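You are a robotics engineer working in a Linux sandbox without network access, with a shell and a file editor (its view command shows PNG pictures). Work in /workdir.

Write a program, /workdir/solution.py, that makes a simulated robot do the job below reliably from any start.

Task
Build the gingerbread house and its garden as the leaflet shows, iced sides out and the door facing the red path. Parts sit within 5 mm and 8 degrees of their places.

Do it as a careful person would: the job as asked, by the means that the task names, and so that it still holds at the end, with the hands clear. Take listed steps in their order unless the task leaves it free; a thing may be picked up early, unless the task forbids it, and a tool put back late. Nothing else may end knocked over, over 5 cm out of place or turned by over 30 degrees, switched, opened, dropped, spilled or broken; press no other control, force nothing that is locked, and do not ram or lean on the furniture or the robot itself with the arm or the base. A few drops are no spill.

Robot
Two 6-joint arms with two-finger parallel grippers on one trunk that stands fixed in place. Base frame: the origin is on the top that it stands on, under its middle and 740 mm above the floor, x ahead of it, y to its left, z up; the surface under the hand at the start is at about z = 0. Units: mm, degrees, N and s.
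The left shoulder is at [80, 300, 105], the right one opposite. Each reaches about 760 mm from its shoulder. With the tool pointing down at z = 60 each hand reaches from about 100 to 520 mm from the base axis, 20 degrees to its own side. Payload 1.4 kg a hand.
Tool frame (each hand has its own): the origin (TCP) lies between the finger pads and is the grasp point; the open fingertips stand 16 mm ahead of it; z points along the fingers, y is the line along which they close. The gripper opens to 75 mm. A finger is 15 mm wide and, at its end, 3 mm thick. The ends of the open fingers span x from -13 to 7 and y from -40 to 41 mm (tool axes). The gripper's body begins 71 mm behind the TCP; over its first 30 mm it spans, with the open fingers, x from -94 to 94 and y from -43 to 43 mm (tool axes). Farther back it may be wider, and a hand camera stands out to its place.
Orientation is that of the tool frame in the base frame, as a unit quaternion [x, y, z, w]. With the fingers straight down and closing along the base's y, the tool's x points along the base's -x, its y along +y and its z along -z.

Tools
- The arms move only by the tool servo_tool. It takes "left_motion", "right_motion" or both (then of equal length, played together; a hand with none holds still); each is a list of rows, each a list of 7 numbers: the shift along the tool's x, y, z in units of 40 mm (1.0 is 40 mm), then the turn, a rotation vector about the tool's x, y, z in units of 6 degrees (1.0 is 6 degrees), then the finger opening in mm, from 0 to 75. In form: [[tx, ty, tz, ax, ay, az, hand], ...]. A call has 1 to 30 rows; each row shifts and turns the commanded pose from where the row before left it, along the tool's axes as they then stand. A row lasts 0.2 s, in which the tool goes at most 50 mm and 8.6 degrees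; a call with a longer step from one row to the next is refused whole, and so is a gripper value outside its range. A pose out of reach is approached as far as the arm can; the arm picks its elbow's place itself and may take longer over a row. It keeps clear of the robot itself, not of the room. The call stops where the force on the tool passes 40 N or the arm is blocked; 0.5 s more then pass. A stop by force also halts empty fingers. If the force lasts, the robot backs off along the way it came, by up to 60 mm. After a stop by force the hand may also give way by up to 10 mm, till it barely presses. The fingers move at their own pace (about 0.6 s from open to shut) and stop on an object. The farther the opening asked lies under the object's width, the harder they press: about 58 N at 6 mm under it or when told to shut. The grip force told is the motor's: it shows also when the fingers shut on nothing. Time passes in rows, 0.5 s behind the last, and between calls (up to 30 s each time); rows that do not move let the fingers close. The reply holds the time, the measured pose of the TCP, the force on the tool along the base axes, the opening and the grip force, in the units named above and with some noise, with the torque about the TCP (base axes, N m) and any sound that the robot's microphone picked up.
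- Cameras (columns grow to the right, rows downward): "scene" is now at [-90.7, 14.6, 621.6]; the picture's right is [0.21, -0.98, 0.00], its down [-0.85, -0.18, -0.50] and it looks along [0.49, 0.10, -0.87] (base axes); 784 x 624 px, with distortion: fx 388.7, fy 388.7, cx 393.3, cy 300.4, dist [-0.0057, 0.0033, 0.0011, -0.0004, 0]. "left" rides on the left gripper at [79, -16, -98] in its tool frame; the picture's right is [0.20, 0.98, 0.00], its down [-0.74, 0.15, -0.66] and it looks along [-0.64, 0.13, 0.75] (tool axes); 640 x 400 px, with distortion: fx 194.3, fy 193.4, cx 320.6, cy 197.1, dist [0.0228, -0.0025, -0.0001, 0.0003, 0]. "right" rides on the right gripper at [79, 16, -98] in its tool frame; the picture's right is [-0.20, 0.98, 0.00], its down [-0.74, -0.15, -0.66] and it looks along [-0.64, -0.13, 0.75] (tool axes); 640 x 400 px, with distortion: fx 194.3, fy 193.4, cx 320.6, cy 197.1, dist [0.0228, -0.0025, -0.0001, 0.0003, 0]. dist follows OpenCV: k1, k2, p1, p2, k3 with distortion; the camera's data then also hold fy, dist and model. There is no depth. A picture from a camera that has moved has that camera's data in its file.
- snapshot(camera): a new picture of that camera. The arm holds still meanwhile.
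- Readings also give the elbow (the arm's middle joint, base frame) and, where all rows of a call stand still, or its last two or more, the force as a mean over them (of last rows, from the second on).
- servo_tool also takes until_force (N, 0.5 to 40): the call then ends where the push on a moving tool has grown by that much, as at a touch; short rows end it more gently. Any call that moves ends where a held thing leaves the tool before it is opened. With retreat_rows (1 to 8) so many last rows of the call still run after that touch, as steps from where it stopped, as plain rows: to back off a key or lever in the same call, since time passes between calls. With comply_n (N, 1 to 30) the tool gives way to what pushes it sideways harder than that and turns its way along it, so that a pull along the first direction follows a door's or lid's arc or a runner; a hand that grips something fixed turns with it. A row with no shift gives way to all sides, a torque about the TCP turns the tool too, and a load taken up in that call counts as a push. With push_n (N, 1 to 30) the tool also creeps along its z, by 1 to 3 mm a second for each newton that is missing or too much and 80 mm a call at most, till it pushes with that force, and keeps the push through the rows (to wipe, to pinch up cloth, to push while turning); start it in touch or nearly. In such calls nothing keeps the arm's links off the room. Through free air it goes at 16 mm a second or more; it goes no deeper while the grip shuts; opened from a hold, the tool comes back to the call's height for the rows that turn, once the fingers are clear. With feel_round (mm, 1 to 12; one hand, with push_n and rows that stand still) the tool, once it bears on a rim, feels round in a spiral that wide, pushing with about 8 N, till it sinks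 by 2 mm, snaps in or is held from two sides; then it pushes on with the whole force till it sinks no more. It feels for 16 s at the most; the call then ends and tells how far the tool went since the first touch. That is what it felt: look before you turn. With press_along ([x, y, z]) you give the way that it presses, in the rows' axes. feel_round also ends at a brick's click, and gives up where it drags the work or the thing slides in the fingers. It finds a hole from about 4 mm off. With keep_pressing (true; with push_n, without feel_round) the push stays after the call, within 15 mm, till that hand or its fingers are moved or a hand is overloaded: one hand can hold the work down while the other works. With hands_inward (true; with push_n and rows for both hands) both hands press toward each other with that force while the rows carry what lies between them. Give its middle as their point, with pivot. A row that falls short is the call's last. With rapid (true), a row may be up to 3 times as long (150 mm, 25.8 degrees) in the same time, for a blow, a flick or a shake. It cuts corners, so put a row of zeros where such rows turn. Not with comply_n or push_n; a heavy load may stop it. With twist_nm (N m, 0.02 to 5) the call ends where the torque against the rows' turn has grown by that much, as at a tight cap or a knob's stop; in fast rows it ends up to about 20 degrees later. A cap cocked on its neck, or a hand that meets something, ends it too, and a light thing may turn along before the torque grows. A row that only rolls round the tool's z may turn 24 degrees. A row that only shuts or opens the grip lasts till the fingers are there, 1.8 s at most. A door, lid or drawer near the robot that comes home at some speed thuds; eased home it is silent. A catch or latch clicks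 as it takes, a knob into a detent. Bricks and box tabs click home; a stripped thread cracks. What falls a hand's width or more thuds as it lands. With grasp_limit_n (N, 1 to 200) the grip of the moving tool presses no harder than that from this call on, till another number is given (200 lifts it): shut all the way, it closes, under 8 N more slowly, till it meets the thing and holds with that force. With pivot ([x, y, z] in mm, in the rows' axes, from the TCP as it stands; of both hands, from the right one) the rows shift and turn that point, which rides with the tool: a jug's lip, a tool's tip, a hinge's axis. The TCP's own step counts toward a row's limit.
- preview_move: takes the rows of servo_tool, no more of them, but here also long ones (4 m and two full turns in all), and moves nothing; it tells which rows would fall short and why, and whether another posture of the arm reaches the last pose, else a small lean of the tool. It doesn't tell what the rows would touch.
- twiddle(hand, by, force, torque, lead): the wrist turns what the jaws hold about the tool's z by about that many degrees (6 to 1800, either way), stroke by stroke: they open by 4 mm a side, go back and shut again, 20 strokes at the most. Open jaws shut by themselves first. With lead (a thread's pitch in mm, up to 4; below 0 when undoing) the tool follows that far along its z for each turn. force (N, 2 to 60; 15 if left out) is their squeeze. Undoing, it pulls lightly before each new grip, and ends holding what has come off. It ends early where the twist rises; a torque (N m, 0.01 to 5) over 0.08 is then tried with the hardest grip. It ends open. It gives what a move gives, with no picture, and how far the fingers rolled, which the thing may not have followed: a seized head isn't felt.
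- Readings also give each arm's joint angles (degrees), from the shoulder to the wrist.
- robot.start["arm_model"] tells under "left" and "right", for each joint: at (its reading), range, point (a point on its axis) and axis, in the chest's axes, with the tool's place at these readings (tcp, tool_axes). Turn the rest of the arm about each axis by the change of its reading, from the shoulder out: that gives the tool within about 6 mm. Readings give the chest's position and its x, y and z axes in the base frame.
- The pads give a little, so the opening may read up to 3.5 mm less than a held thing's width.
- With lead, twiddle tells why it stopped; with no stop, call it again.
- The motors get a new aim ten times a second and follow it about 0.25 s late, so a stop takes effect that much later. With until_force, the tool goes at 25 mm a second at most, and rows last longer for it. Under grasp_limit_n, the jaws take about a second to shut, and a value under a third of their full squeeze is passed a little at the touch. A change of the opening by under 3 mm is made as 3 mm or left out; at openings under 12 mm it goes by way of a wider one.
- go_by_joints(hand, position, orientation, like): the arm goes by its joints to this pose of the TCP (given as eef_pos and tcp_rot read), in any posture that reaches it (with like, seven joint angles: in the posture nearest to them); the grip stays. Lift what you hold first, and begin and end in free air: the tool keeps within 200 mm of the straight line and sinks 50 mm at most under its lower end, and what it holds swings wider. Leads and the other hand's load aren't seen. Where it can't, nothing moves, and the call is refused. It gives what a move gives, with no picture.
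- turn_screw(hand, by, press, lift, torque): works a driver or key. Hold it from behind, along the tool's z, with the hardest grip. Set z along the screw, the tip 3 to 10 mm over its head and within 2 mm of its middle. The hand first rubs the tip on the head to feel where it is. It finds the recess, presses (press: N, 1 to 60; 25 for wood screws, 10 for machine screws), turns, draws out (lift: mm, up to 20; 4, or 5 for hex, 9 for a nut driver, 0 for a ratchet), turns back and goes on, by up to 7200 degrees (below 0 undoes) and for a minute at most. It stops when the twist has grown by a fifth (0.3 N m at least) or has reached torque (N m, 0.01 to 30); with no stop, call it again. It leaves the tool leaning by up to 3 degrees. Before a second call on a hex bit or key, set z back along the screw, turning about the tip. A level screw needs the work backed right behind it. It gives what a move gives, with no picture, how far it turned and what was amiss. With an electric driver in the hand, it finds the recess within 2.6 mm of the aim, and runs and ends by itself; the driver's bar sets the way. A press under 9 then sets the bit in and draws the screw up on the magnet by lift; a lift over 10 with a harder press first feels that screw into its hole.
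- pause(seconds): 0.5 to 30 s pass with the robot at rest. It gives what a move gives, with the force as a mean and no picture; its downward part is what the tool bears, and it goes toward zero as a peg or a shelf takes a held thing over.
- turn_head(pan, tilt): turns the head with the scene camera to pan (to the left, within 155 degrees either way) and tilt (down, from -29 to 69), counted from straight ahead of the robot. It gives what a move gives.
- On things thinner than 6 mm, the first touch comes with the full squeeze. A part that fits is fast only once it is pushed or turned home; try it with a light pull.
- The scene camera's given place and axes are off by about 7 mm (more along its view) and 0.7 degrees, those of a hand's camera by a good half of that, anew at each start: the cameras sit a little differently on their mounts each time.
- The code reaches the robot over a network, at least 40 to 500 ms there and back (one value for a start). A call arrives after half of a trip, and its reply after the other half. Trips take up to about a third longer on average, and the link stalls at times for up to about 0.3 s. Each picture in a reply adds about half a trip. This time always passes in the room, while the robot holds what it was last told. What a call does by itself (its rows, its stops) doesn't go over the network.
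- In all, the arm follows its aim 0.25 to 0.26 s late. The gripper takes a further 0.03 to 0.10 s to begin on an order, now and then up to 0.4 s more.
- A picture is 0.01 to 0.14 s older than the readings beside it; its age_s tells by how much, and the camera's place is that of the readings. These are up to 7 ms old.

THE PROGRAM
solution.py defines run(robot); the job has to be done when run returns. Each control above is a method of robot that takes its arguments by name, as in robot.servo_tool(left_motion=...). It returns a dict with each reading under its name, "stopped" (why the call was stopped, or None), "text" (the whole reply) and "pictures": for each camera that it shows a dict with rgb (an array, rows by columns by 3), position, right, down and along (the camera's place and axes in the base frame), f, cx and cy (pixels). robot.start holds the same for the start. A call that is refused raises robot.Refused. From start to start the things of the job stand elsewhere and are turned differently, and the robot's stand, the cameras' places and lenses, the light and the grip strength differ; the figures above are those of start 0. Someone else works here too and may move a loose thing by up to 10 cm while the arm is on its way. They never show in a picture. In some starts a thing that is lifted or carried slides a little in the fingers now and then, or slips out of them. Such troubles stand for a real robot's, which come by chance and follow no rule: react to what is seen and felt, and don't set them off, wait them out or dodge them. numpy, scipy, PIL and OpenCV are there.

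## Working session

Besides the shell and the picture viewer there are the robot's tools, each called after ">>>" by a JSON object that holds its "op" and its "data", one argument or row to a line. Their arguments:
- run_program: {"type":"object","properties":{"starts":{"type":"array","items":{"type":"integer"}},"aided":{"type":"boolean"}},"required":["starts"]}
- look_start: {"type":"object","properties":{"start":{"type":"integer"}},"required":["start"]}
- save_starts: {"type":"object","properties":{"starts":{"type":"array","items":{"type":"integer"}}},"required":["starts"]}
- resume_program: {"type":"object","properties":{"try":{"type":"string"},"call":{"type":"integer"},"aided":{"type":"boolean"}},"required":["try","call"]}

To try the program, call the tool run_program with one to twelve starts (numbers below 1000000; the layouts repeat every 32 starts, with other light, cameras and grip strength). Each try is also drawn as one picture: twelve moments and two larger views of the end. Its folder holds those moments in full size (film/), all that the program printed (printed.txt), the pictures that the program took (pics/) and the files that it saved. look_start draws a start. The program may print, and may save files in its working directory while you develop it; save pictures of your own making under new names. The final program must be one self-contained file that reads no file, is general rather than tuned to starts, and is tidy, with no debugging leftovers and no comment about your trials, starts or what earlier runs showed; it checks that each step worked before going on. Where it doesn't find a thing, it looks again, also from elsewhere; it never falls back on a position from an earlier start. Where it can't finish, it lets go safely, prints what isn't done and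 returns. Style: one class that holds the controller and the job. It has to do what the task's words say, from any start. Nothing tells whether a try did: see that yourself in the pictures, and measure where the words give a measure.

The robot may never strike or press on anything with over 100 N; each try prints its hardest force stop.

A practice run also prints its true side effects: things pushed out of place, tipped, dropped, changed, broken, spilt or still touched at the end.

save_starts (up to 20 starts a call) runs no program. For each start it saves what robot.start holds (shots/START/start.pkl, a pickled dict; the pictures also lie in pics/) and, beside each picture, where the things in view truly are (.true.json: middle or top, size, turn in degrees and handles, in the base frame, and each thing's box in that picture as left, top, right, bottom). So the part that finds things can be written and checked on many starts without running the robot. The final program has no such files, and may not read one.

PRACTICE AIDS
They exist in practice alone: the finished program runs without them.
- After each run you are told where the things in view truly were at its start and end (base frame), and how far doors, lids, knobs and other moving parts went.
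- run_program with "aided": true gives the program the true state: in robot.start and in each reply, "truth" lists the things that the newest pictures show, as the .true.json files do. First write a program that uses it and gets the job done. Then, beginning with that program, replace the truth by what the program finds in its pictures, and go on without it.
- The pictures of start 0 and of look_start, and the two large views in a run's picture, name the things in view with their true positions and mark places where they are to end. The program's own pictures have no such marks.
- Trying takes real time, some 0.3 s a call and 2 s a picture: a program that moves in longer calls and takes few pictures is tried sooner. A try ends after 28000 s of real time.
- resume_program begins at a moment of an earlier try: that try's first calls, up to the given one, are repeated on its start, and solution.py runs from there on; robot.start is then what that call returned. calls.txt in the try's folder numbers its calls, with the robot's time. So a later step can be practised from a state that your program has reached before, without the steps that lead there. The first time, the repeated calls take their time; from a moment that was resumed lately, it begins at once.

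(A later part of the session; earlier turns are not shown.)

```bash
cd /workdir; cat src/5_*.py src/6_*.py
```

```text
# ---------------------------------------------------------------- the controller and the job

# An arm's errors, per joint: offset, sag per N m, change over the range, play; then the twist of its foot.
JOINT_PLAY = np.array([0.16, 0.07, 0.07, 0.12, 0.2, 0.15])
ARM_SPREAD = np.diag(np.r_[np.r_[[1, 1, 1.2, 2.8, 1.8, 3.3], [0.01, 0.08, 0.15, 0.6, 1.5, 2], [0.3] * 6, JOINT_PLAY] ** 2,
                           np.diag(spread(1.5, 0.2))])
USUAL_ERRORS = np.r_[np.zeros(6), [0, 0.05, 0.08, 0.25, 0.5, 0], np.zeros(18)]
JOINT_MIDDLE = np.array([0.0, 25, 75, 60, 0, 0])
FIT_FLOOR = spread(0.12, 0.15)
ON_TABLE = spread((1, 1, 0.02), (0.01, 0.01, 0.4))
IN_SLOT = spread((0.8, 0.7, 0.3), (1.5, 0.4, 0.9))
IN_JAWS = spread((1, 0.1, 1), (0.2, 1.6, 0.2))
LOOSE_IN_SEAT = spread((1, 1, 3), (5, 5, 2))
ASTRAY = spread(3, 5)
SEEN_WELL = 0.52
SIZE_DOUBT = {"board": 0.0005, "jaws": 0.0, "lollipop": 0.025, "gumdrop": 0.025, "stick": 0.015}
PAD_GIVE = 0.8
ROW_UNITS = np.r_[[40.0] * 3, [6 * DEGREE] * 3]
DITHER = np.array([0.95, 1.8, -2.2, 1.7, 1.5, 1.3])
ROOMY, SNUG = 16.0, 8.0  # by how much the jaws open wider than the part
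HOVER, POISE = 20.0, 5.0  # heights over a seat's mouth at which a part arrives and is lined up
LEAST_ROOM, LEAST_GAP = 1.8, -1.5
SHOULDER, SHOULDER_LAG = np.eye(6)[1], 0.6
PARK = np.array([55.0, -2, 80, 75, 0, 0])


class Trouble(Exception):
    """A step did not work out as it should."""


class Hemmed(Trouble):
    """An arm has no clear way to its goal."""


class Turned(Trouble):
    """A part has turned so far in the jaws that the arm needs a new plan."""


class Builder:
    def __init__(self, robot):
        self.robot = robot
        self.random = np.random.default_rng(0)
        self.covariance = np.zeros((0, 0))
        self.frames, self.things, self.parts, self.arms = [], [], [], {}
        for hand, side in SIDES.items():
            joints = read_joints(hand, robot.start)
            arm = self.add_frame(hand, None, ARM_SPREAD, side=side, errors=USUAL_ERRORS.copy(), joints=joints,
                                 command=joints, opening=75.0, width=75.0, squeeze=0.0, held=None, grasp=None, parked=False, trust=0.0,
                                 way_back=None, hover=None, witness=False)
            arm.camera = self.add_frame(hand, arm, spread((3, 3.5, 4.5), 0.45), CAMERA_MOUNTS[hand], white=None)
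            arm.jaws = self.add_frame("jaws", arm, spread(0.25, 0.4), slack=None)
            self.arms[hand] = arm
        self.head = self.add_frame("head", None, spread(1e-3, 1e-3))
        self.scene = self.add_frame("scene", self.head, spread((5, 5, 9), 0.7), white=None)
        self.board = self.add_thing("board", slack=9 * ON_TABLE)
        self.trays = {name: self.add_thing("tray", slack=9 * ON_TABLE) for name in STOCK}
        self.tops = [self.board, *self.trays.values()]
        self.seats = leaflet_seats(self.board)
        self.surroundings, self.gaze, self.slots = [], None, []
        for name, tray in self.trays.items():
            for form, pose in STOCK[name]:
                part = self.add_part(form)
                part.station, part.slack = station(tray, pose, TAB, form=form, part=part), 4 * IN_SLOT
                self.slots.append(part.station)
                self.reset(part, tray, pose, 2 * IN_SLOT)
        for form in LOOSE:
            self.add_part(form)

    # ------------------------------------------------------------ what is where

    def add_frame(self, name, parent, covariance, pose=np.eye(4), errors=None, **more):
        """Adds an arm, a camera or a thing to the filter; its error is a twist in its own frame."""
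        start = len(self.covariance)
        frame = Record(name=name, parent=parent, pose=pose, errors=errors, at=slice(start, start + len(covariance)), **more)
        self.covariance = np.pad(self.covariance, (0, len(covariance)))
        self.frames.append(frame)
        self.loosen(frame, covariance)
        return frame

    def add_thing(self, form, slack):
        """Slack is how far the thing may have slid when it is not quite where it was."""
        thing = self.add_frame(form, None, slack, shape=SHAPES[form], slack=slack, found=False)
        self.things.append(thing)
        return thing

    def add_part(self, form):
        part = self.add_thing(form, slack=ASTRAY)
        vars(part).update(kind=KINDS[form], station=None, looks=0, setbacks=0, berth=0.0, ghost=False, spare=ROOMY)
        self.parts.append(part)
        return part

    def loosen(self, frame, covariance):
        self.covariance[frame.at, frame.at] += covariance

    def reset(self, frame, parent, pose, covariance):
        """Forgets a thing's pose and takes this one, relative to the parent."""
        frame.parent, frame.pose = parent, pose
        self.covariance[frame.at] = self.covariance[:, frame.at] = 0
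        self.loosen(frame, covariance)

    def remap(self, frame, mapping):
        self.covariance[frame.at] = mapping @ self.covariance
        self.covariance[:, frame.at] = self.covariance @ mapping.T

    def attach(self, frame, parent, turn=np.eye(4)):
        """Lets a thing move with another parent from now on; a turn of its symmetry may rename its axes."""
        world = self.where(frame) @ turn
        self.remap(frame, adjoint(inverse(world)) @ (self.twists(frame) - self.twists(parent)))
        frame.parent, frame.pose = parent, inverse(self.where(parent)) @ world

    def error_basis(self, arm, joints):
        terms = (np.ones(6), gravity_torques(arm.side, joints), (joints - JOINT_MIDDLE) / 50, np.ones(6))
        return np.hstack([np.diag(term) for term in terms])

    def joint_error(self, arm, joints):
        return self.error_basis(arm, joints) @ arm.errors[:24]

    def arm_pose(self, arm, joints):
        return from_twist(arm.errors[24:]) @ tool_pose(arm.side, joints + self.joint_error(arm, joints))

    def aim(self, arm, pose):
        """The joint readings at which the tool truly has this pose."""
        joints = solve_joints(arm.side, inverse(from_twist(arm.errors[24:])) @ pose)
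        return joints - self.joint_error(arm, joints - self.joint_error(arm, joints))

    def where(self, frame):
        if frame is None:
            return np.eye(4)
        if frame.errors is None:
            return self.where(frame.parent) @ frame.pose
        return self.arm_pose(frame, frame.joints)

    def twists(self, frame):
        """How each of the filter's errors moves the frame, as twists in the base frame."""
        if frame is None:
            return np.zeros((6, len(self.covariance)))
        matrix = self.twists(frame.parent)
        if frame.errors is None:
            matrix[:, frame.at] = adjoint(self.where(frame))
        else:
            by_joint = joint_twists(frame.side, frame.joints) @ self.error_basis(frame, frame.joints)
            matrix[:, frame.at] = np.hstack([by_joint, np.eye(6)])
        return matrix

    def relative_errors(self, frame, reference):
        """How each of the filter's errors moves the frame against the reference, in the frame's axes."""
        return adjoint(inverse(self.where(frame))) @ (self.twists(frame) - self.twists(reference))

    def doubt(self, frame, reference):
        mapping = self.relative_errors(frame, reference)
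        return mapping @ self.covariance @ mapping.T + 1e-12 * np.eye(6)

    def correct(self, frame, reference, twist, information):
        """Takes in that the frame is best estimated as off by this twist, with that much new information."""
        shared = self.covariance @ self.relative_errors(frame, reference).T
        prior = self.doubt(frame, reference)
        change = shared @ np.linalg.solve(prior, twist)
        self.covariance -= shared @ np.linalg.solve(np.eye(6) + information @ prior, information) @ shared.T
        self.covariance = (self.covariance + self.covariance.T) / 2
        for other in self.frames:
            if other.errors is None:
                other.pose = other.pose @ from_twist(change[other.at])
            else:
                other.errors = other.errors + change[other.at]

    def constrain(self, frame, reference, slopes, errors, deviation):
        """Takes in that these errors, which change with the frame's twist by the slopes, are about zero."""
        information = slopes.T @ slopes / deviation ** 2
        total = np.linalg.inv(self.doubt(frame, reference)) + information
        self.correct(frame, reference, np.linalg.solve(total, -slopes.T @ errors / deviation ** 2), information)

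    def track_arm(self, arm, joints):
        """Takes new joint readings; the play of the joints is known less the farther they have moved."""
        kept = np.exp(-np.abs(joints - arm.joints).max() / 12)
        play = slice(arm.at.start + 18, arm.at.start + 24)
        self.covariance[play] *= kept
        self.covariance[:, play] *= kept
        self.covariance[play, play] += np.diag((1 - kept ** 2) * JOINT_PLAY ** 2)
        arm.errors[18:24] *= kept
        arm.joints = joints

    def known(self):
        return [thing for thing in self.things if thing.found]

    def middle(self, thing):
        return apply(self.where(thing), (thing.shape.low + thing.shape.high) / 2)[0]

    def ground(self, points):
        """The height of the table, board or tray under each point."""
        heights = np.zeros(points.shape[:-1])
        for top in self.tops:
            pose = self.where(top)
            over = (np.abs(apply(inverse(pose), points)[..., :2]) < top.shape.high[:2]).all(-1)
            heights[over] = pose[2, 3]
        return heights

    # ------------------------------------------------------------ seeing

    def take_view(self, camera):
        picture = self.robot.snapshot(camera=camera.name)["pictures"][camera.name]
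        view = make_view(picture, camera)
        if camera is self.scene:
            self.head.pose = picture_pose(picture)
        else:
            arm = camera.parent
            self.track_arm(arm, solve_joints(arm.side, picture_pose(picture) @ inverse(CAMERA_MOUNTS[arm.name])))
            arm.jaws.shape = jaw_shape(arm.width)
            self.observe(view, arm.jaws)
        return view

    def arm_balls(self, arm):
        hand = carried(self.where(arm), hand_balls(arm.side, arm.width))
        return np.vstack([hand, link_balls(arm.side, arm.joints)])

    def obstruction(self, view, thing):
        """A test for which points (base frame) are hidden by the robot or by things other than this one."""
        eye = self.where(view.camera)[:3, 3]
        balls = np.vstack([POLE_BALLS] + [self.arm_balls(arm) for arm in self.arms.values() if arm.jaws is not thing])
        balls = balls[length(balls[:, :3] - eye) > balls[:, 3] + 45]
        others = [(other.shape, inverse(self.where(other))) for other in self.known() if other is not thing]

        def hidden(points):
            blocked = behind_balls(eye, points, balls)
            for form, local in others:
                blocked |= blocks_sight(form, (local @ np.r_[eye, 1])[:3], apply(local, points), -0.3)
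            return blocked | (points[:, 2] < -2)
        return hidden

    def edges_in_sight(self, view, thing):
        """A function from the thing's pose in the camera's frame to those of its edge samples that show. A held
        thing is narrower along the jaws' way."""
        camera, hidden, form = self.where(view.camera), self.obstruction(view, thing), thing.shape
        for arm in self.arms.values():
            if arm.held is thing:
                squeeze = np.diag([1, min(1, (arm.width + PAD_GIVE) / arm.grasp.width), 1, 1])
                form = shape((form.solids, form.edges), frame=inverse(thing.pose) @ squeeze @ thing.pose)

        def visible(pose):
            edges = facing_edges(view, pose, form.edges, 400)
            edges = edges[~blocks_sight(form, inverse(pose)[:3, 3], edges["point"], 0.6)]
            return edges[~hidden(apply(camera @ pose, edges["point"]))]
        return visible

    def fit(self, view, thing, slack=0.0):
        """Fits the thing's edges to the picture, within what is known of its pose; changes nothing."""
        root = np.linalg.cholesky(self.doubt(thing, view.camera) + slack)
        pose = inverse(self.where(view.camera)) @ self.where(thing)
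        strains = [SIZE_DOUBT.get(thing.name.split()[-1], 0.005) * np.eye(3)]
        if any(arm.held is thing for arm in self.arms.values()):
            strains.append(0.015 * np.outer(thing.pose[1, :3], thing.pose[1, :3]))
        if "lollipop" in thing.name:  # One picture does not show how far the stick points toward the camera.
            tipping = np.outer(UP, unit(inverse(pose)[:3, 3] * [1, 1, 0]))
            strains.append(0.3 * (tipping - tipping.T))
        if thing.name == "roof" and pose[2, 3] < 150:
            view = halved(view)
        result = fit_edges(view, pose, root, self.edges_in_sight(view, thing), np.array(strains), self.random)
        if result:
            result.slack = slack
        return result

    def accept(self, view, thing, result):
        self.loosen(thing, result.slack)
        information = result.information @ np.linalg.inv(np.eye(6) + FIT_FLOOR @ result.information)
        self.correct(thing, view.camera, result.twist, information)
        if thing is self.board and view.camera.white is None:
            snow = np.c_[self.random.uniform(-100, 100, (400, 2)), np.zeros(400)]
            snow = apply(inverse(self.where(view.camera)) @ self.where(thing), snow)
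            colours = sample(view.image, project(view, snow[in_picture(view, snow)])[None])[0]
            view.camera.white = np.median(colours[colours[:, 2] >= np.percentile(colours[:, 2], 70)], 0)

    def observe(self, view, thing):
        """Updates the thing from the picture. True if it was seen, False if it is missing, None if out of sight."""
        result = self.fit(view, thing)
        if result is None:
            return None
        slid = thing.slack is not None and self.fit(view, thing, thing.slack)
        if slid and slid.evidence > result.evidence + 3 + 0.04 * len(result.edges):
            result = slid
        if result.quality > SEEN_WELL:
            self.accept(view, thing, result)
        return bool(result.quality > SEEN_WELL)

    def look(self, camera, *things):
        """Takes a picture and updates the things from it in turn; tells what was seen of the last."""
        view = self.take_view(camera)
        return [self.observe(view, thing) for thing in things if thing and thing.found][-1]

    # ------------------------------------------------------------ finding things

    def scan(self, view, thing, guesses, covariance, least):
        """Tries the thing at each guessed pose, and takes the best fit if it has that much evidence."""
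        before, best = (thing.parent, thing.pose, self.covariance.copy()), None
        for guess in guesses:
            self.reset(thing, None, guess, covariance)
            result = self.fit(view, thing)
            if result and result.quality > SEEN_WELL and result.evidence > (best.evidence if best else least):
                best, best.guess = result, guess
        thing.parent, thing.pose, self.covariance = before
        if best:
            self.reset(thing, None, best.guess, covariance)
            self.accept(view, thing, best)
            thing.found = True
        return best is not None

    def locate(self, view, top, guesses, covariance):
        """Looks for the board or a tray with the parts that stand on it, unless it shows where it was."""
        bare, load = top.shape, [part for part in self.parts if part.parent is top]
        top.shape = group([(bare, np.eye(4))] + [(part.shape, part.pose) for part in load])
        for part in load:
            part.found = False
        still = top.found and self.fit(view, top, top.slack)
        if not top.found or still and still.quality < 0.45 and len(still.edges) > 100:
            self.scan(view, top, guesses, covariance, 45 if top is self.board else 30)
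        top.shape = bare
        for part in load:
            part.found = top.found

    def patches(self, view, part):
        """Places on the table, board or trays where the picture shows a patch of the part's tint and size."""
        camera, kind_ = self.where(view.camera), part.kind
        middles, areas = blobs(view, kind_.tint)
        middles, areas = middles[areas > 8], areas[areas > 8]
        if not len(areas):
            return []
        eye, rays = camera[:3, 3], sight_lines(view, middles) @ camera[:3, :3].T
        height = apply(kind_.rests[0], kind_.mark)[0, 2]
        depths = (height + BOARD_TOP - eye[2]) / np.minimum(rays[:, 2], -1e-3)
        ground = self.ground(eye + depths[:, None] * rays)
        depths = (height + ground - eye[2]) / np.minimum(rays[:, 2], -1e-3)
        spots = eye + depths[:, None] * rays
        misfit = np.abs(np.log(areas * (depths / view.focal[0]) ** 2 / length(rays) / kind_.patch))
        free = self.clearance(np.c_[spots, np.zeros(len(spots))][:, None], self.obstacles(part)) > 1
        good = (misfit < 1.1) & free & (spots[:, 0] > -30) & (spots[:, 0] < 740) & (np.abs(spots[:, 1]) < 900)
        good &= ~self.obstruction(view, part)(spots - height * UP + 3 * UP)
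        return [np.r_[spots[k, :2], ground[k]] for k in np.argsort(misfit) if good[k]][:4]

    def spot(self, view, part, nearby=False):
        """Looks for a part that lies loose anywhere in the picture, or only near where it is thought to be."""
        spots = [p for p in self.patches(view, part) if not nearby or length(p - self.middle(part)) < 60]
        guesses = [shift(*p) @ turn @ rest for p in spots for rest in part.kind.rests for turn in SPINS[::2]]
        if nearby or part.ghost:  # It may still stand in its slot, leaning.
            guesses += list(self.where(part) @ spin("x", [0, 0, 0, 18, -18]))
        seen = self.scan(view, part, guesses, spread(5, 9), least=3)
        if seen:
            part.station, part.slack, part.looks, part.ghost = None, ASTRAY, 0, False
        return seen

    def viewpoints(self, arm, target, distances, count, elevation=40):
        """Joint readings, clear of everything, at which the hand's camera has the target ahead of the fingers."""
        def draw(low, high):
            return self.random.uniform(low, high, count)
        pan = np.degrees(np.arctan2(target[1] - 300 * arm.side, target[0] - 60))
        turns = spin("z", pan + draw(-25, 25)) @ spin("y", draw(-50, 0)) @ spin("x", draw(-30, 30)) @ spin("z", draw(-100, 100))
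        cameras = turns @ POINT_DOWN @ arm.camera.pose
        sights = unit(np.c_[draw(-0.4, 0.4), draw(-0.65, -0.2), np.ones(count)]) * draw(*distances)[:, None]
        cameras[:, :3, 3] = target - np.einsum("nij,nj->ni", cameras[:, :3, :3], sights)
        cameras = cameras[unit(cameras[:, :3, 3] - target)[:, 2] > np.sin(elevation * DEGREE)]
        joints = solve_joints(arm.side, cameras @ inverse(arm.camera.pose)) - self.joint_error(arm, arm.joints)
        joints = joints[joint_room(joints) > 8][:250]
        joints = joints[tool_pose(arm.side, joints)[:, 2, 3] > 75]
        return joints[self.arm_clearance(arm, joints) > 32] if len(joints) else joints

    def gain(self, arm, joints, thing):
        """How much a picture from these joint readings would tell about the thing."""
        now, arm.joints = arm.joints, joints
        view = Record(camera=arm.camera, **HAND_LENS)
        pose = inverse(self.where(arm.camera)) @ self.where(thing)
        edges, doubt = self.edges_in_sight(view, thing)(pose), self.doubt(thing, arm.camera)
        arm.joints = now
        _, normals, _, slopes = linearise(view, pose, edges)
        slopes = np.einsum("ni,nij->nj", normals, slopes) * min(1, 60 / (len(edges) + 1)) ** 0.5
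        return np.linalg.slogdet(np.eye(6) + 3 * slopes.T @ slopes @ doubt)[1] + 2 * np.log(len(edges) + 1)

    def face(self, arm, thing, nearest=130.0, elevation=35):
        """Moves the hand to where its camera learns most about the thing. False if it cannot get there."""
        if thing is not self.other(arm).held:
            self.make_room(arm)
        for widen in (1, 1.5, 2):
            choices = self.viewpoints(arm, self.middle(thing), np.array([1, 1.65]) * nearest * widen, 2000, elevation)[:24]
            if len(choices):
                merits = [self.gain(arm, q, thing) - np.abs(q - arm.joints).max() / 60 for q in choices]
                if self.reaches(arm, choices[np.argmax(merits)]):
                    return True
        return False

    def reaches(self, arm, viewpoint):
        try:
            self.travel(arm, viewpoint)
        except Hemmed:
            return False
        return True

    def other(self, arm):
        return self.arms["right" if arm.side > 0 else "left"]

    def nearer_arm(self, point):
        return self.arms["left" if point[1] > 0 else "right"]

    def rest_on_ground(self, part):
        """Takes in that a loose part touches the table, the board or a tray."""
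        pose, points = self.where(part), part.shape.edges["point"]
        world = apply(pose, points)
        grounds = self.ground(world + [[(7, 7, 0)], [(7, -7, 0)], [(-7, 7, 0)], [(-7, -7, 0)]])
        for heights, sign in ((world[:, 2] - grounds.min(0), -1), (world[:, 2] - grounds.max(0), 1)):
            lowest = np.argmin(heights)
            if -0.3 < sign * heights[lowest] < 8:
                slopes = np.r_[pose[2, :3], np.cross(points[lowest], pose[2, :3])]
                return self.constrain(part, None, slopes[None], heights[[lowest]], 0.5)

    def tell_ends(self, view, part, lead):
        """Turns a gumdrop end over end in the filter if the pictures speak for it; returns by how much they do."""
        fits = []
        for _ in range(2):
            fits.append(self.fit(view, part, ASTRAY / 9))
            self.attach(part, part.parent, END_OVER_END)
        lead += fits[0].evidence - fits[1].evidence if all(fits) else 0
        if lead < 0:
            self.attach(part, part.parent, END_OVER_END)
        return abs(lead)

    def inspect(self, part):
        """Learns a loose part's pose from close by, or finds that it is not there."""
        arm, misses = self.nearer_arm(self.middle(part)), 0
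        lead = 0 if "gumdrop" in part.name else np.inf
        for _ in range(6):
            if not self.face(arm, part, max(110, length(part.shape.high - part.shape.low) * 0.8)):
                break
            view = self.take_view(arm.camera)
            if part.looks and self.observe(view, part) or self.spot(view, part, nearby=True):
                part.looks += 1
                lead = lead if lead > 12 else self.tell_ends(view, part, lead)
            elif misses:
                part.found = False
                raise Trouble(f"the {part.name} is not where it was seen")
            else:
                misses = 1
            if part.looks >= 3 and lead > 5:
                break
        self.rest_on_ground(part)

    def search_views(self, near):
        """Pictures from the head, and then from both hands over the table, beginning near a point."""
        for arm in self.arms.values():
            self.park(arm)
        for y in sorted((-450, 0, 450), key=lambda y: abs(y - near[1])):
            yield self.overview(y)
        board = self.where(self.board)[1, 3] if self.board.found else 0
        targets = [np.array([x, board + y, 0]) for x in (150, 370, 590) for y in range(-560, 561, 224)]
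        for target in sorted(targets, key=lambda p: length(p - near)) if self.surroundings else ():
            arm = self.nearer_arm(target)
            self.make_room(arm)
            choices = self.viewpoints(arm, target, (230, 400), 3000)
            if len(choices):
                eyes = (tool_pose(arm.side, choices) @ arm.camera.pose)[:, :3, 3]
                if self.reaches(arm, choices[np.argmax(unit(eyes - target)[:, 2])]):
                    yield self.take_view(arm.camera)

    def search(self, parts):
        """Looks around till these parts are found."""
        for view in self.search_views(self.middle(parts[0])):
            if view.camera.white is not None and all([part.found or self.spot(view, part) for part in parts]):
                return
        raise Trouble("cannot find the " + ", ".join(part.name for part in parts if not part.found))

    def overview(self, y):
        """A picture from the head, turned to that side of the table."""
        if y != self.gaze:
            pan, tilt = np.degrees([np.arctan2(y, 420), np.arctan2(620, np.hypot(420, y))])
            self.read(self.robot.turn_head(pan=float(pan), tilt=float(tilt)))
            self.gaze = y
        return self.take_view(self.scene)

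    def loose_parts(self):
        return [part for part in self.parts if part.parent is None]

    def find_board_and_trays(self):
        for view in self.search_views(np.zeros(3)):
            guesses = [shift(335, y, BOARD_TOP) @ spin("z", yaw) for y in range(-360, 361, 60) for yaw in (-9, 9)]
            self.locate(view, self.board, guesses, spread((28, 25, 0.3), (0.1, 0.1, 6)))
            for name, side in (("tray", -1), ("rack", 1)) if self.board.found else ():
                guesses = [shift(x, self.where(self.board)[1, 3] + side * y, TRAY_TOP)
                           for x in (295, 330, 365) for y in range(250, 401, 30)]
                self.locate(view, self.trays[name], guesses, spread((15, 12, 0.3), (0.1, 0.1, 5)))
            if all(top.found for top in self.tops):
                return
        raise Trouble("cannot find the board and both trays")

    def review(self):
        """Checks from the head that nothing has been moved, and looks for what has."""
        view = self.overview(round(self.where(self.board)[1, 3] / 150) * 150)
        for top in self.tops:
            guesses = [shift(x, y, 0) @ self.where(top) @ spin("z", yaw)
                       for x in range(-90, 91, 45) for y in range(-90, 91, 45) for yaw in (-14, 0, 14)]
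            self.locate(view, top, guesses, spread((18, 18, 0.3), (0.1, 0.1, 6)))
        for part in self.parts:
            movable = part.parent is None or "gumdrop" in part.name and part.parent is not self.board
            if movable and part.found and self.has_gone(view, part):
                self.stray(part)
        for part in self.loose_parts():
            part.found or self.spot(view, part)

    def has_gone(self, view, part):
        """Whether a loose part's place is in plain sight, with no patch of its tint there."""
        centre = apply(self.where(part), part.kind.mark)
        around = centre + 14 * np.array([(1, 0, 0), (-1, 0, 0), (0, 1, 0), (0, -1, 0), (0, 0, 0)]) + 3 * UP
        local = apply(inverse(self.where(view.camera)), around)
        if self.obstruction(view, part)(around).any() or not in_picture(view, local).all():
            return False
        pixels = np.argwhere(tinted(view, part.kind.tint))[:, ::-1]
        return (length(pixels - project(view, local[-1])) < 17 * view.focal[0] / local[-1, 2]).sum() < 6

    def survey(self):
        """Finds everything, and learns the errors of arms and cameras from close views of the board and trays."""
        for arm in self.arms.values():
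            self.glide(arm, shift(-15, 0, 45) @ self.where(arm) @ spin("y", -15))
        self.find_board_and_trays()
        self.surroundings = [(SHAPES[form], self.where(self.trays["tray"]) @ pose) for form, pose in SURROUNDINGS.items()]
        for view in itertools.islice(self.search_views(np.zeros(3)), 3):
            for part in self.loose_parts():
                part.found or self.spot(view, part)
        for arm, name in zip(self.arms.values(), ("rack", "tray")):
            stock = [part for part in self.parts if part.parent is self.trays[name]]
            for thing in [self.board] * 4 + [stock[0], stock[3], stock[-1 if name == "rack" else 6]]:
                if self.face(arm, thing, 170):
                    self.look(arm.camera, *([thing] if thing is self.board else stock))
```

```bash
cd /workdir; cat src/7_*.py src/8_*.py
```

```text
    # ------------------------------------------------------------ moving

    def read(self, reply):
        for hand, arm in self.arms.items():
            self.track_arm(arm, read_joints(hand, reply))
            arm.width, arm.squeeze = reply[hand + "_gripper_width"], reply[hand + "_grip_force"]

    def has_hold(self, arm):
        return arm.width > 2.5 and arm.squeeze > 3.5

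    def rows(self, arm, path):
        poses = tool_pose(arm.side, np.vstack([arm.command, path]))
        steps = [to_twist(step) / ROW_UNITS for step in inverse(poses[:-1]) @ poses[1:]]
        return {arm.name + "_motion": [[*map(float, step), float(arm.opening)] for step in steps]}

    def permitted(self, arm, path):
        """Whether the robot can follow the path without meeting itself."""
        picks = np.linspace(0, len(path) - 1, min(len(path), 30)).round().astype(int)
        return "would meet" not in self.robot.preview_move(**self.rows(arm, path[picks]))["text"]

    def play(self, arm, path, **options):
        """Commands the joint angles of the path, one row each."""
        arm.parked = False
        for start in range(0, len(path), 30):
            piece = path[start:start + 30]
            reply = self.robot.servo_tool(**self.rows(arm, piece), **options)
            self.read(reply)
            arm.command = piece[-1]
            short = "out of reach" in reply["text"]
            for halted in self.arms.values() if reply["stopped"] else [arm] * short:
                halted.command, halted.trust = halted.joints, 0.0
            if arm.held and not self.has_hold(arm):
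                self.lose(arm)
            if reply["stopped"]:
                raise Trouble(f"the {arm.name} arm {reply['stopped']}")
            if short:
                raise Hemmed(f"the {arm.name} arm fell short")

    def shaken(self, path, strengths):
        """The path with a dither that frees the joints from their friction."""
        dither = np.outer(strengths * (-1.0) ** np.arange(len(path)), DITHER)
        room = np.maximum(np.minimum(path - JOINT_LOW, JOINT_HIGH - path), 0)
        return path + np.clip(dither, -room, room)

    def settle(self, arm, path, strengths, free=True):
        """Plays the path, and lets the dither die away at its end so that the arm rests where it is told to be. In
        free air that also shows where the robot takes its command to be, which is otherwise only summed up."""
        rest = np.tile(path[-1], (8, 1))
        self.play(arm, self.shaken(np.vstack([path, rest]), np.r_[np.broadcast_to(strengths, len(path)), np.linspace(1, 0, 8)]))
        if free:
            arm.command = arm.command + (1 - arm.trust) * (arm.joints - arm.command)
            arm.trust = 0.6

    def glide(self, arm, pose, step=7.0, free=True):
        """Takes the tool along a straight line to the pose."""
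        start = self.arm_pose(arm, arm.command)
        twist = to_twist(inverse(start) @ pose)
        count = int(max(length(twist[:3]) / step, length(twist[3:]) / (1.8 * DEGREE))) + 1
        path = np.array([self.aim(arm, start @ from_twist(share * twist)) for share in np.arange(1, count + 1) / count])
        if joint_room(path, bend=6).min() < 0:
            raise Trouble(f"the {arm.name} arm cannot reach that far")
        self.settle(arm, path, 0.85, free)

    def obstacles(self, *ignored):
        held = [arm.held for arm in self.arms.values()]
        things = self.known() + [part for part in self.parts if part.ghost and not part.found]
        things = [thing for thing in things if not any(thing is other for other in [*ignored, *held])]
        return self.surroundings + [(thing.shape, self.where(thing)) for thing in things]

    def clearance(self, balls, obstacles, robot=np.vstack([POLE_BALLS, BASE_BALLS]), most=45.0, table=True):
        """The least gap, up to a limit, between each set of balls and the table, the obstacles and the robot."""
        centres, radii = balls[..., :3].reshape(-1, 3), balls[..., 3].ravel()
        gaps = np.minimum(centres[:, 2] - radii, most) if table else np.full(len(radii), most)
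        low, high = centres - (radii + most)[:, None], centres + (radii + most)[:, None]
        floor, roof = low.min(0), high.max(0)
        for form, pose in obstacles:
            hull = apply(pose, form.hull)
            if (hull.min(0) < roof).all() and (hull.max(0) > floor).all():
                near = np.flatnonzero(((low < hull.max(0)) & (high > hull.min(0))).all(1))
                gaps[near] = np.minimum(gaps[near], surface_distance(form, apply(inverse(pose), centres[near])) - radii[near])
        for *centre, radius in robot[((robot[:, :3] + robot[:, 3:] > floor) & (robot[:, :3] - robot[:, 3:] < roof)).all(1)]:
            near = np.flatnonzero((low[:, 2] < centre[2] + radius) & (np.abs(centres[:, 1] - centre[1]) < radius + 2 * most))
            gaps[near] = np.minimum(gaps[near], length(centres[near] - centre) - radius - radii[near])
        return gaps.reshape(balls.shape[:-1]).min(-1)

    def self_gap(self, arm, joints, both=True):
        """The room between the hand's bounds and the robot, with or without its other arm, at each posture."""
        other = self.other(arm)
        robot = [link_balls(other.side, other.joints), carried(tool_pose(other.side, other.joints), HAND_BOUNDS)]
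        robot = np.vstack([POLE_BALLS, BASE_BALLS, *robot * both])
        balls = np.concatenate([carried(tool_pose(arm.side, joints), HAND_BOUNDS), link_balls(arm.side, joints)[:, 4:]], 1)
        return np.minimum(self.clearance(balls, [], robot, table=False), fold_gap(arm.side, joints, HAND_BOUNDS))

    def arm_clearance(self, arm, joints, berth=0.0):
        """The room around the arm and what it holds at each of these joint readings; the robot itself is given
        a wider berth if asked."""
        own = self.self_gap(arm, joints) + 14 - berth
        joints = joints + self.joint_error(arm, joints.mean(0))
        balls = hand_balls(arm.side, arm.width if arm.held else max(arm.width, arm.opening))
        if arm.held:
            hull = apply(arm.jaws.pose @ arm.held.pose, arm.held.shape.hull)
            balls = np.vstack([balls, np.c_[hull, np.zeros(len(hull))]])
        tools, folded = from_twist(arm.errors[24:]) @ tool_pose(arm.side, joints), fold_gap(arm.side, joints, balls)
        balls = np.concatenate([carried(tools, balls), link_balls(arm.side, joints)[:, 4:]], 1)
        other = self.other(arm)
        robot = [POLE_BALLS, BASE_BALLS, link_balls(other.side, other.joints), carried(self.where(other), HAND_BOUNDS)]
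        return np.min([self.clearance(balls, self.obstacles(), np.vstack(robot)), 2 * folded, own], 0)

    def leg(self, arm, start, goal, ends, berth):
        """Closely spaced joint readings from start to goal, the room at each, and a cost that grows with tightness.
        Less room will do near the ends of the whole way, given as (tool position, room there)."""
        distance = length((goal - start) * JOINT_REACH)
        path = np.linspace(start, goal, int(distance / 14) + 2)
        gaps, tips = self.arm_clearance(arm, path, berth), tool_pose(arm.side, path)[:, :3, 3]
        needed = np.min([np.minimum(min(0.6 * gap, gap - 2) + 0.04 * length(tips - tip), 14) for tip, gap in ends], 0)
        tightness = np.mean((np.maximum(30 - gaps, 0) / 8) ** 2)
        return Record(path=path, gaps=gaps, cost=30 + distance * (1 + tightness) if (gaps > needed).all() else np.inf)

    def raised(self, arm, joints):
        """Postures with the tool higher up."""
        pose = tool_pose(arm.side, joints)
        lifted = solve_joints(arm.side, shift(0, 0, np.array([25, 55, 90, 140])) @ pose)
        backed = solve_joints(arm.side, pose @ shift(0, 0, np.array([-35, -80])))
        leaned = joints + [(0, -s, e, p, 0, 0) for s, e, p in ((5, 1, 0), (10, 4, 2), (17, 7, 0), (28, 14, 0))]
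        upright = [(joints[0] + pan, *fold, 0, joints[5]) for pan in (-20, 0, 20) for fold in ((-25, 85, 80), (5, 55, 80))]
        return np.vstack([lifted, backed, leaned, upright])

    def route(self, arm, goal, berth):
        """A clear way through joint space: the cheapest chain of legs over raised and random postures."""
        nodes = np.array([arm.command, goal])
        ends = list(zip(tool_pose(arm.side, nodes)[:, :3, 3], self.arm_clearance(arm, nodes, berth)))
        extra, legs = np.vstack([self.raised(arm, joints) for joints in nodes]), {}
        for _ in range(5):
            extra = extra[joint_room(extra) > 2]
            if len(extra):
                nodes = np.vstack([nodes, extra[self.arm_clearance(arm, extra, berth) > min(ends[0][1], ends[1][1], 14) - 1]])
            guesses = cdist(nodes * JOINT_REACH, nodes * JOINT_REACH) + 30
            heights = tool_pose(arm.side, nodes)[:, 2, 3]
            doubts = 0.05 + np.exp(-(heights + heights[:, None]) / 160)
            for trial in range(70):
                costs = guesses * (1 + trial * doubts)
                for pair, leg in legs.items():
                    costs[pair] = leg.cost
                before, chain = dijkstra(costs, indices=0, return_predecessors=True)[1], [1]
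                while chain[0] > 0:
                    chain.insert(0, before[chain[0]])
                if chain[0] < 0:
                    break
                untried = [pair for pair in zip(chain, chain[1:]) if pair not in legs]
                if not untried:
                    return [legs[pair] for pair in zip(chain, chain[1:])]
                for pair in untried:
                    legs[pair] = self.leg(arm, *nodes[list(pair)], ends, berth)
            extra = nodes[self.random.integers(len(nodes), size=30)]
            extra = extra + self.random.normal((0, -6, 2, 0, 0, 0), 10, (30, 6)) * self.random.uniform(0.2, 1.3, (30, 1))
        raise Hemmed(f"no clear way for the {arm.name} arm")

    def paced(self, arm, legs):
        """Rows of joint readings and the room there; slow where there is little room, and toward the end."""
        rows = []
        for leg in legs:
            poses = tool_pose(arm.side, leg.path)
            steps = inverse(poses[:-1]) @ poses[1:]
            sweeps = Rotation.from_matrix(steps[:, :3, :3]).magnitude() / DEGREE
            gaps = np.minimum(leg.gaps[1:], leg.gaps[:-1])
            times = np.max([length(steps[:, :3, 3]) / np.clip(gaps, 8, 42), sweeps / np.clip(gaps / 4, 2.5, 7.5),
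                            np.abs(np.diff(leg.path[:, :3], axis=0)).max(1) / 5], 0)
            if leg is legs[-1]:
                times *= 1 + 2 * np.exp(-np.cumsum(times[::-1])[::-1] / 0.8)
            clock = np.r_[0, np.cumsum(times + 1e-6)]
            ticks = np.linspace(0, clock[-1], int(clock[-1]) + 2)[1:]
            rows += list(np.transpose([np.interp(ticks, clock, column) for column in np.c_[leg.path, leg.gaps].T]))
        return np.array(rows)

    def back_off(self, arm):
        """Moves the arm a little away from the robot itself, if it is near it."""
        if self.self_gap(arm, arm.command[None])[0] < 18:
            goals = arm.command + np.clip(self.random.normal(0, 15, (300, 6)) / JOINT_REACH, -6, 6)
            goals = goals[(joint_room(goals) > 1) & (self.arm_clearance(arm, goals) > self.arm_clearance(arm, arm.command[None]))]
            for goal in goals[np.argsort(-self.self_gap(arm, goals))][:8] if len(goals) else ():
                path = np.linspace(arm.command, goal, 4)[1:]
                if self.permitted(arm, path):
                    return self.play(arm, path)

    def travel(self, arm, goal, settle=False, beyond=()):
        """Goes to the joint readings by a clear way, with dither where there is little room. The robot has to
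        permit that way, and the postures beyond it."""
        for berth in (0, 15, 30):
            rows = self.paced(arm, self.route(arm, goal, berth))
            if self.permitted(arm, np.vstack([rows[:, :6], *beyond])):
                break
            self.back_off(arm)
        else:
            raise Hemmed(f"the {arm.name} arm would meet the robot")
        strengths = np.r_[0.6 * (rows[:-1, 6] < 13), 0]
        arm.way_back = np.vstack([rows[-2::-1, :6], arm.command])
        if settle:
            self.settle(arm, rows[:, :6], strengths)
        else:
            self.play(arm, self.shaken(rows[:, :6], strengths))

    def park(self, arm):
        if not arm.parked:
            self.travel(arm, PARK * [arm.side, 1, 1, 1, 1, 1])
            arm.parked = True

    def make_room(self, arm):
        self.park(self.other(arm))

    # ------------------------------------------------------------ choosing grasps and stations

    def at_station(self, place, height=0.0):
        """A part's pose at the station, or that far along the way out of it."""
        offset = place.way * height + place.aside * max(0.0, height - place.depth - 2)
        for seat in place.needs if place.anchor is not None else ():
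            moved = apply(seat.part.pose, place.anchor) - apply(seat.pose, place.anchor)
            offset = offset + moved[0] * [1, 1, 0] / len(place.needs)
        return self.where(place.parent) @ shift(*offset) @ place.pose

    def is_ready(self, place):
        return all(seat.part for seat in place.needs)

    def departure(self, part):
        """The station that a part is at, as it truly stands or lies there."""
        origin, world = part.station or station(None, None), self.where(part)
        axes = world[:3, :3].T @ self.where(origin.parent)[:3, :3]
        level = np.degrees(np.arctan2(world[2, 1], world[2, 0])) if len(part.kind.turns) > 2 else 0
        return station(part, spin("z", level), origin.depth, axes @ origin.way, axes @ origin.aside)

    def withdrawn(self, arm, part, place, tools):
        """Where the open hand comes from and goes to, for these tool poses on the part at the station: with the
        fingertips clear of the part, and tilted between its jaws as far as the joints need it."""
        pose = self.at_station(place)
        way = self.where(place.parent)[:3, :3] @ place.way
        rise = (apply(pose, part.shape.hull) @ way).max() - tools[..., :3, 3] @ way + 28
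        options = np.array([shift(*np.multiply.outer(way, rise)) @ tools @ spin("y", tilt) for tilt in (0, 12, -12, 25, -25)])
        rooms = np.minimum(self.room(arm, options), 9)
        return np.take_along_axis(options, rooms.argmax(0)[None, ..., None, None], 0)[0]

    def room(self, arm, tools):
        return joint_room(solve_joints(arm.side, tools) - self.joint_error(arm, JOINT_MIDDLE))

    def grasp_costs(self, arm, part, place, holds):
        """How awkward each grasp (columns) is with the part in each of its turns (rows) at the station."""
        holds_at = part.kind.turns[:, None] @ np.array([grasp.pose for grasp in holds])
        tools = self.at_station(place) @ holds_at
        usable = (tools[..., 2, 2] < -0.3) & (np.abs(tools[..., 2, 1]) < (0.8 if place.depth else 0.42))
        usable[usable] = self.room(arm, tools[usable]) > LEAST_ROOM
        tools, widths = tools[usable], np.broadcast_to([grasp.width for grasp in holds], usable.shape)[usable]
        stages = np.array([tools, self.at_station(place, place.depth + HOVER) @ holds_at[usable],
                           self.withdrawn(arm, part, place, tools)])
        room = self.room(arm, stages).min(0)
        gaps = np.where(room > LEAST_ROOM, 8.0, LEAST_GAP)
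        itself = [] if arm.held is part else [(part.shape, self.at_station(place))]
        for width, (stage, also) in itertools.product(np.unique(widths), zip(stages, (itself, [], []))):
            hand = hand_balls(arm.side, min(width + part.spare, 75))
            hand[:, 3] += 0.03 * length(hand[:, :3] - 16 * UP)
            chosen = (gaps > LEAST_GAP) & (widths == width)
            if chosen.any():
                joints = solve_joints(arm.side, stage[chosen])
                balls = np.concatenate([carried(stage[chosen], hand), link_balls(arm.side, joints)[:, 7:]], 1)
                gaps[chosen] = np.min([gaps[chosen], (self.self_gap(arm, joints, False) + 2 - part.berth) / 3,
                                       self.clearance(balls, self.obstacles(part) + also, most=8.0)], 0)
        reach = length(tools[:, :2, 3] - [60, 300 * arm.side])
        awkward = 10 / np.maximum(gaps, 1) + 12 * np.maximum(1 - gaps, 0) + 14 / np.maximum(room - 1, 0.1)
        awkward += (reach / 520) ** 4 + 2 * (1 + tools[:, 2, 2])
        costs = np.full(usable.shape, np.inf)
        costs[usable] = np.where(gaps > LEAST_GAP, awkward, np.inf)
        seating = place.depth and place.parent is not part
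        return costs + [grasp.cost + (grasp.unfit if seating else 0) for grasp in holds]

    def resting_places(self, part, count, rests):
        """Free places on the table or a tray where the part can be laid down in one of these poses."""
        hull, board = part.shape.hull[::3], self.where(self.board)
        spots = np.c_[self.random.uniform(90, 420, 1500), self.random.uniform(-330, 480, 1500), np.zeros(1500)]
        spots[:, 2] = self.ground(spots)
        rests = np.array(rests)[self.random.integers(len(rests), size=1500)]
        poses = shift(*spots.T) @ spin("z", self.random.uniform(0, 360, 1500)) @ rests
        points = apply(poses, hull)
        wider = points + 10 * unit((points - spots[:, None]) * [1, 1, 0])
        good = (self.ground(wider) == spots[:, 2:]).all(1) & (spots[:, 2] != board[2, 3])
        good &= spots[:, 1] < self.where(self.trays["rack"])[1, 3] + 130
        poses, points = poses[good], points[good]
        balls = np.concatenate([points, np.zeros(points.shape[:2] + (1,))], -1)
        gaps = self.clearance(balls, self.obstacles(part, *self.tops), table=False)
        chosen = np.flatnonzero(gaps > 14)[:count]
        return [station(None, poses[k], toll=6 + 60 / gaps[k] + 2 * (poses[k, 2, 3] > TRAY_TOP)) for k in chosen]

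    def lodgings(self, part, seat):
        """Other empty seats and slots that the part can stand in for a while."""
        forms = LODGINGS.get(part.name, (part.name,))
        seats = [other for other in self.seats + self.slots if other is not seat and other.form in forms
                 and not other.part and self.is_ready(other)]
        turns = FLIPS if len(part.kind.turns) == 1 else FLIPS[:1]
        return [Record(**{**vars(other), "pose": other.pose @ turn, "toll": 9.0})
                for other in seats for turn in turns]

    def plan(self, part, seat, direct=True):
        """The best next move for the part, with the jaws opened wide unless there is too little room for that."""
        plans = []
        for part.spare in (ROOMY, SNUG):
            plans.append(self.weigh_moves(part, seat, direct))
            if plans[-1].cost < 24:
                break
        best = min(plans, key=lambda plan: plan.cost + 4 * (plan.spare == SNUG))
        if not np.isfinite(best.cost):
            raise Trouble(f"no way to take the {part.name} to its place")
        part.spare = best.spare
        self.attach(part, part.parent, best.turn)
        return best

    def weigh_moves(self, part, seat, direct):
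        """The arm, grasp and stations for the next move of the part toward its seat, with as few regrasps as will do.
        The stations come with the cost that is still to go from there."""
        holds, arms = part.kind.grasps, list(self.arms.values())

        def costs_at(place):
            return np.concatenate([self.grasp_costs(arm, part, place, holds) for arm in arms], 1)

        origin = self.departure(part)
        taking = costs_at(origin)
        taking += self.random.exponential(4 * part.setbacks + 1e-6, taking.shape)
        places, costs = [seat], [costs_at(seat).min(0)]
        if not direct or (taking.min(0) + costs[0]).min() > 17:
            standing = part.name != "roof" and len(part.kind.turns) <= 2
            places += self.lodgings(part, seat) if standing else self.resting_places(part, 50, part.kind.rests)
            costs += [costs_at(place).min(0) for place in places[1:]]
        costs, to_go = np.array(costs), np.r_[0, np.full(len(places) - 1, np.inf)]
        for _ in range(3):
            holding = (costs + to_go[:, None]).min(0)
            to_go[1:] = (costs[1:] + holding).min(1) + [place.toll for place in places[1:]]
        if not direct:
            to_go = np.r_[np.inf, np.minimum(to_go[1:], 99)]
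        totals = taking + (costs + to_go[:, None]).min(0)
        turn, choice = np.unravel_index(np.argmin(totals), totals.shape)
        order = np.argsort(np.minimum(costs[:, choice], 1e3) + to_go)[:8]
        return Record(arm=arms[choice // len(holds)], grasp=holds[choice % len(holds)], cost=totals.min(), spare=part.spare,
                      options=[(places[k], to_go[k]) for k in order], turn=origin.pose @ part.kind.turns[turn])
```

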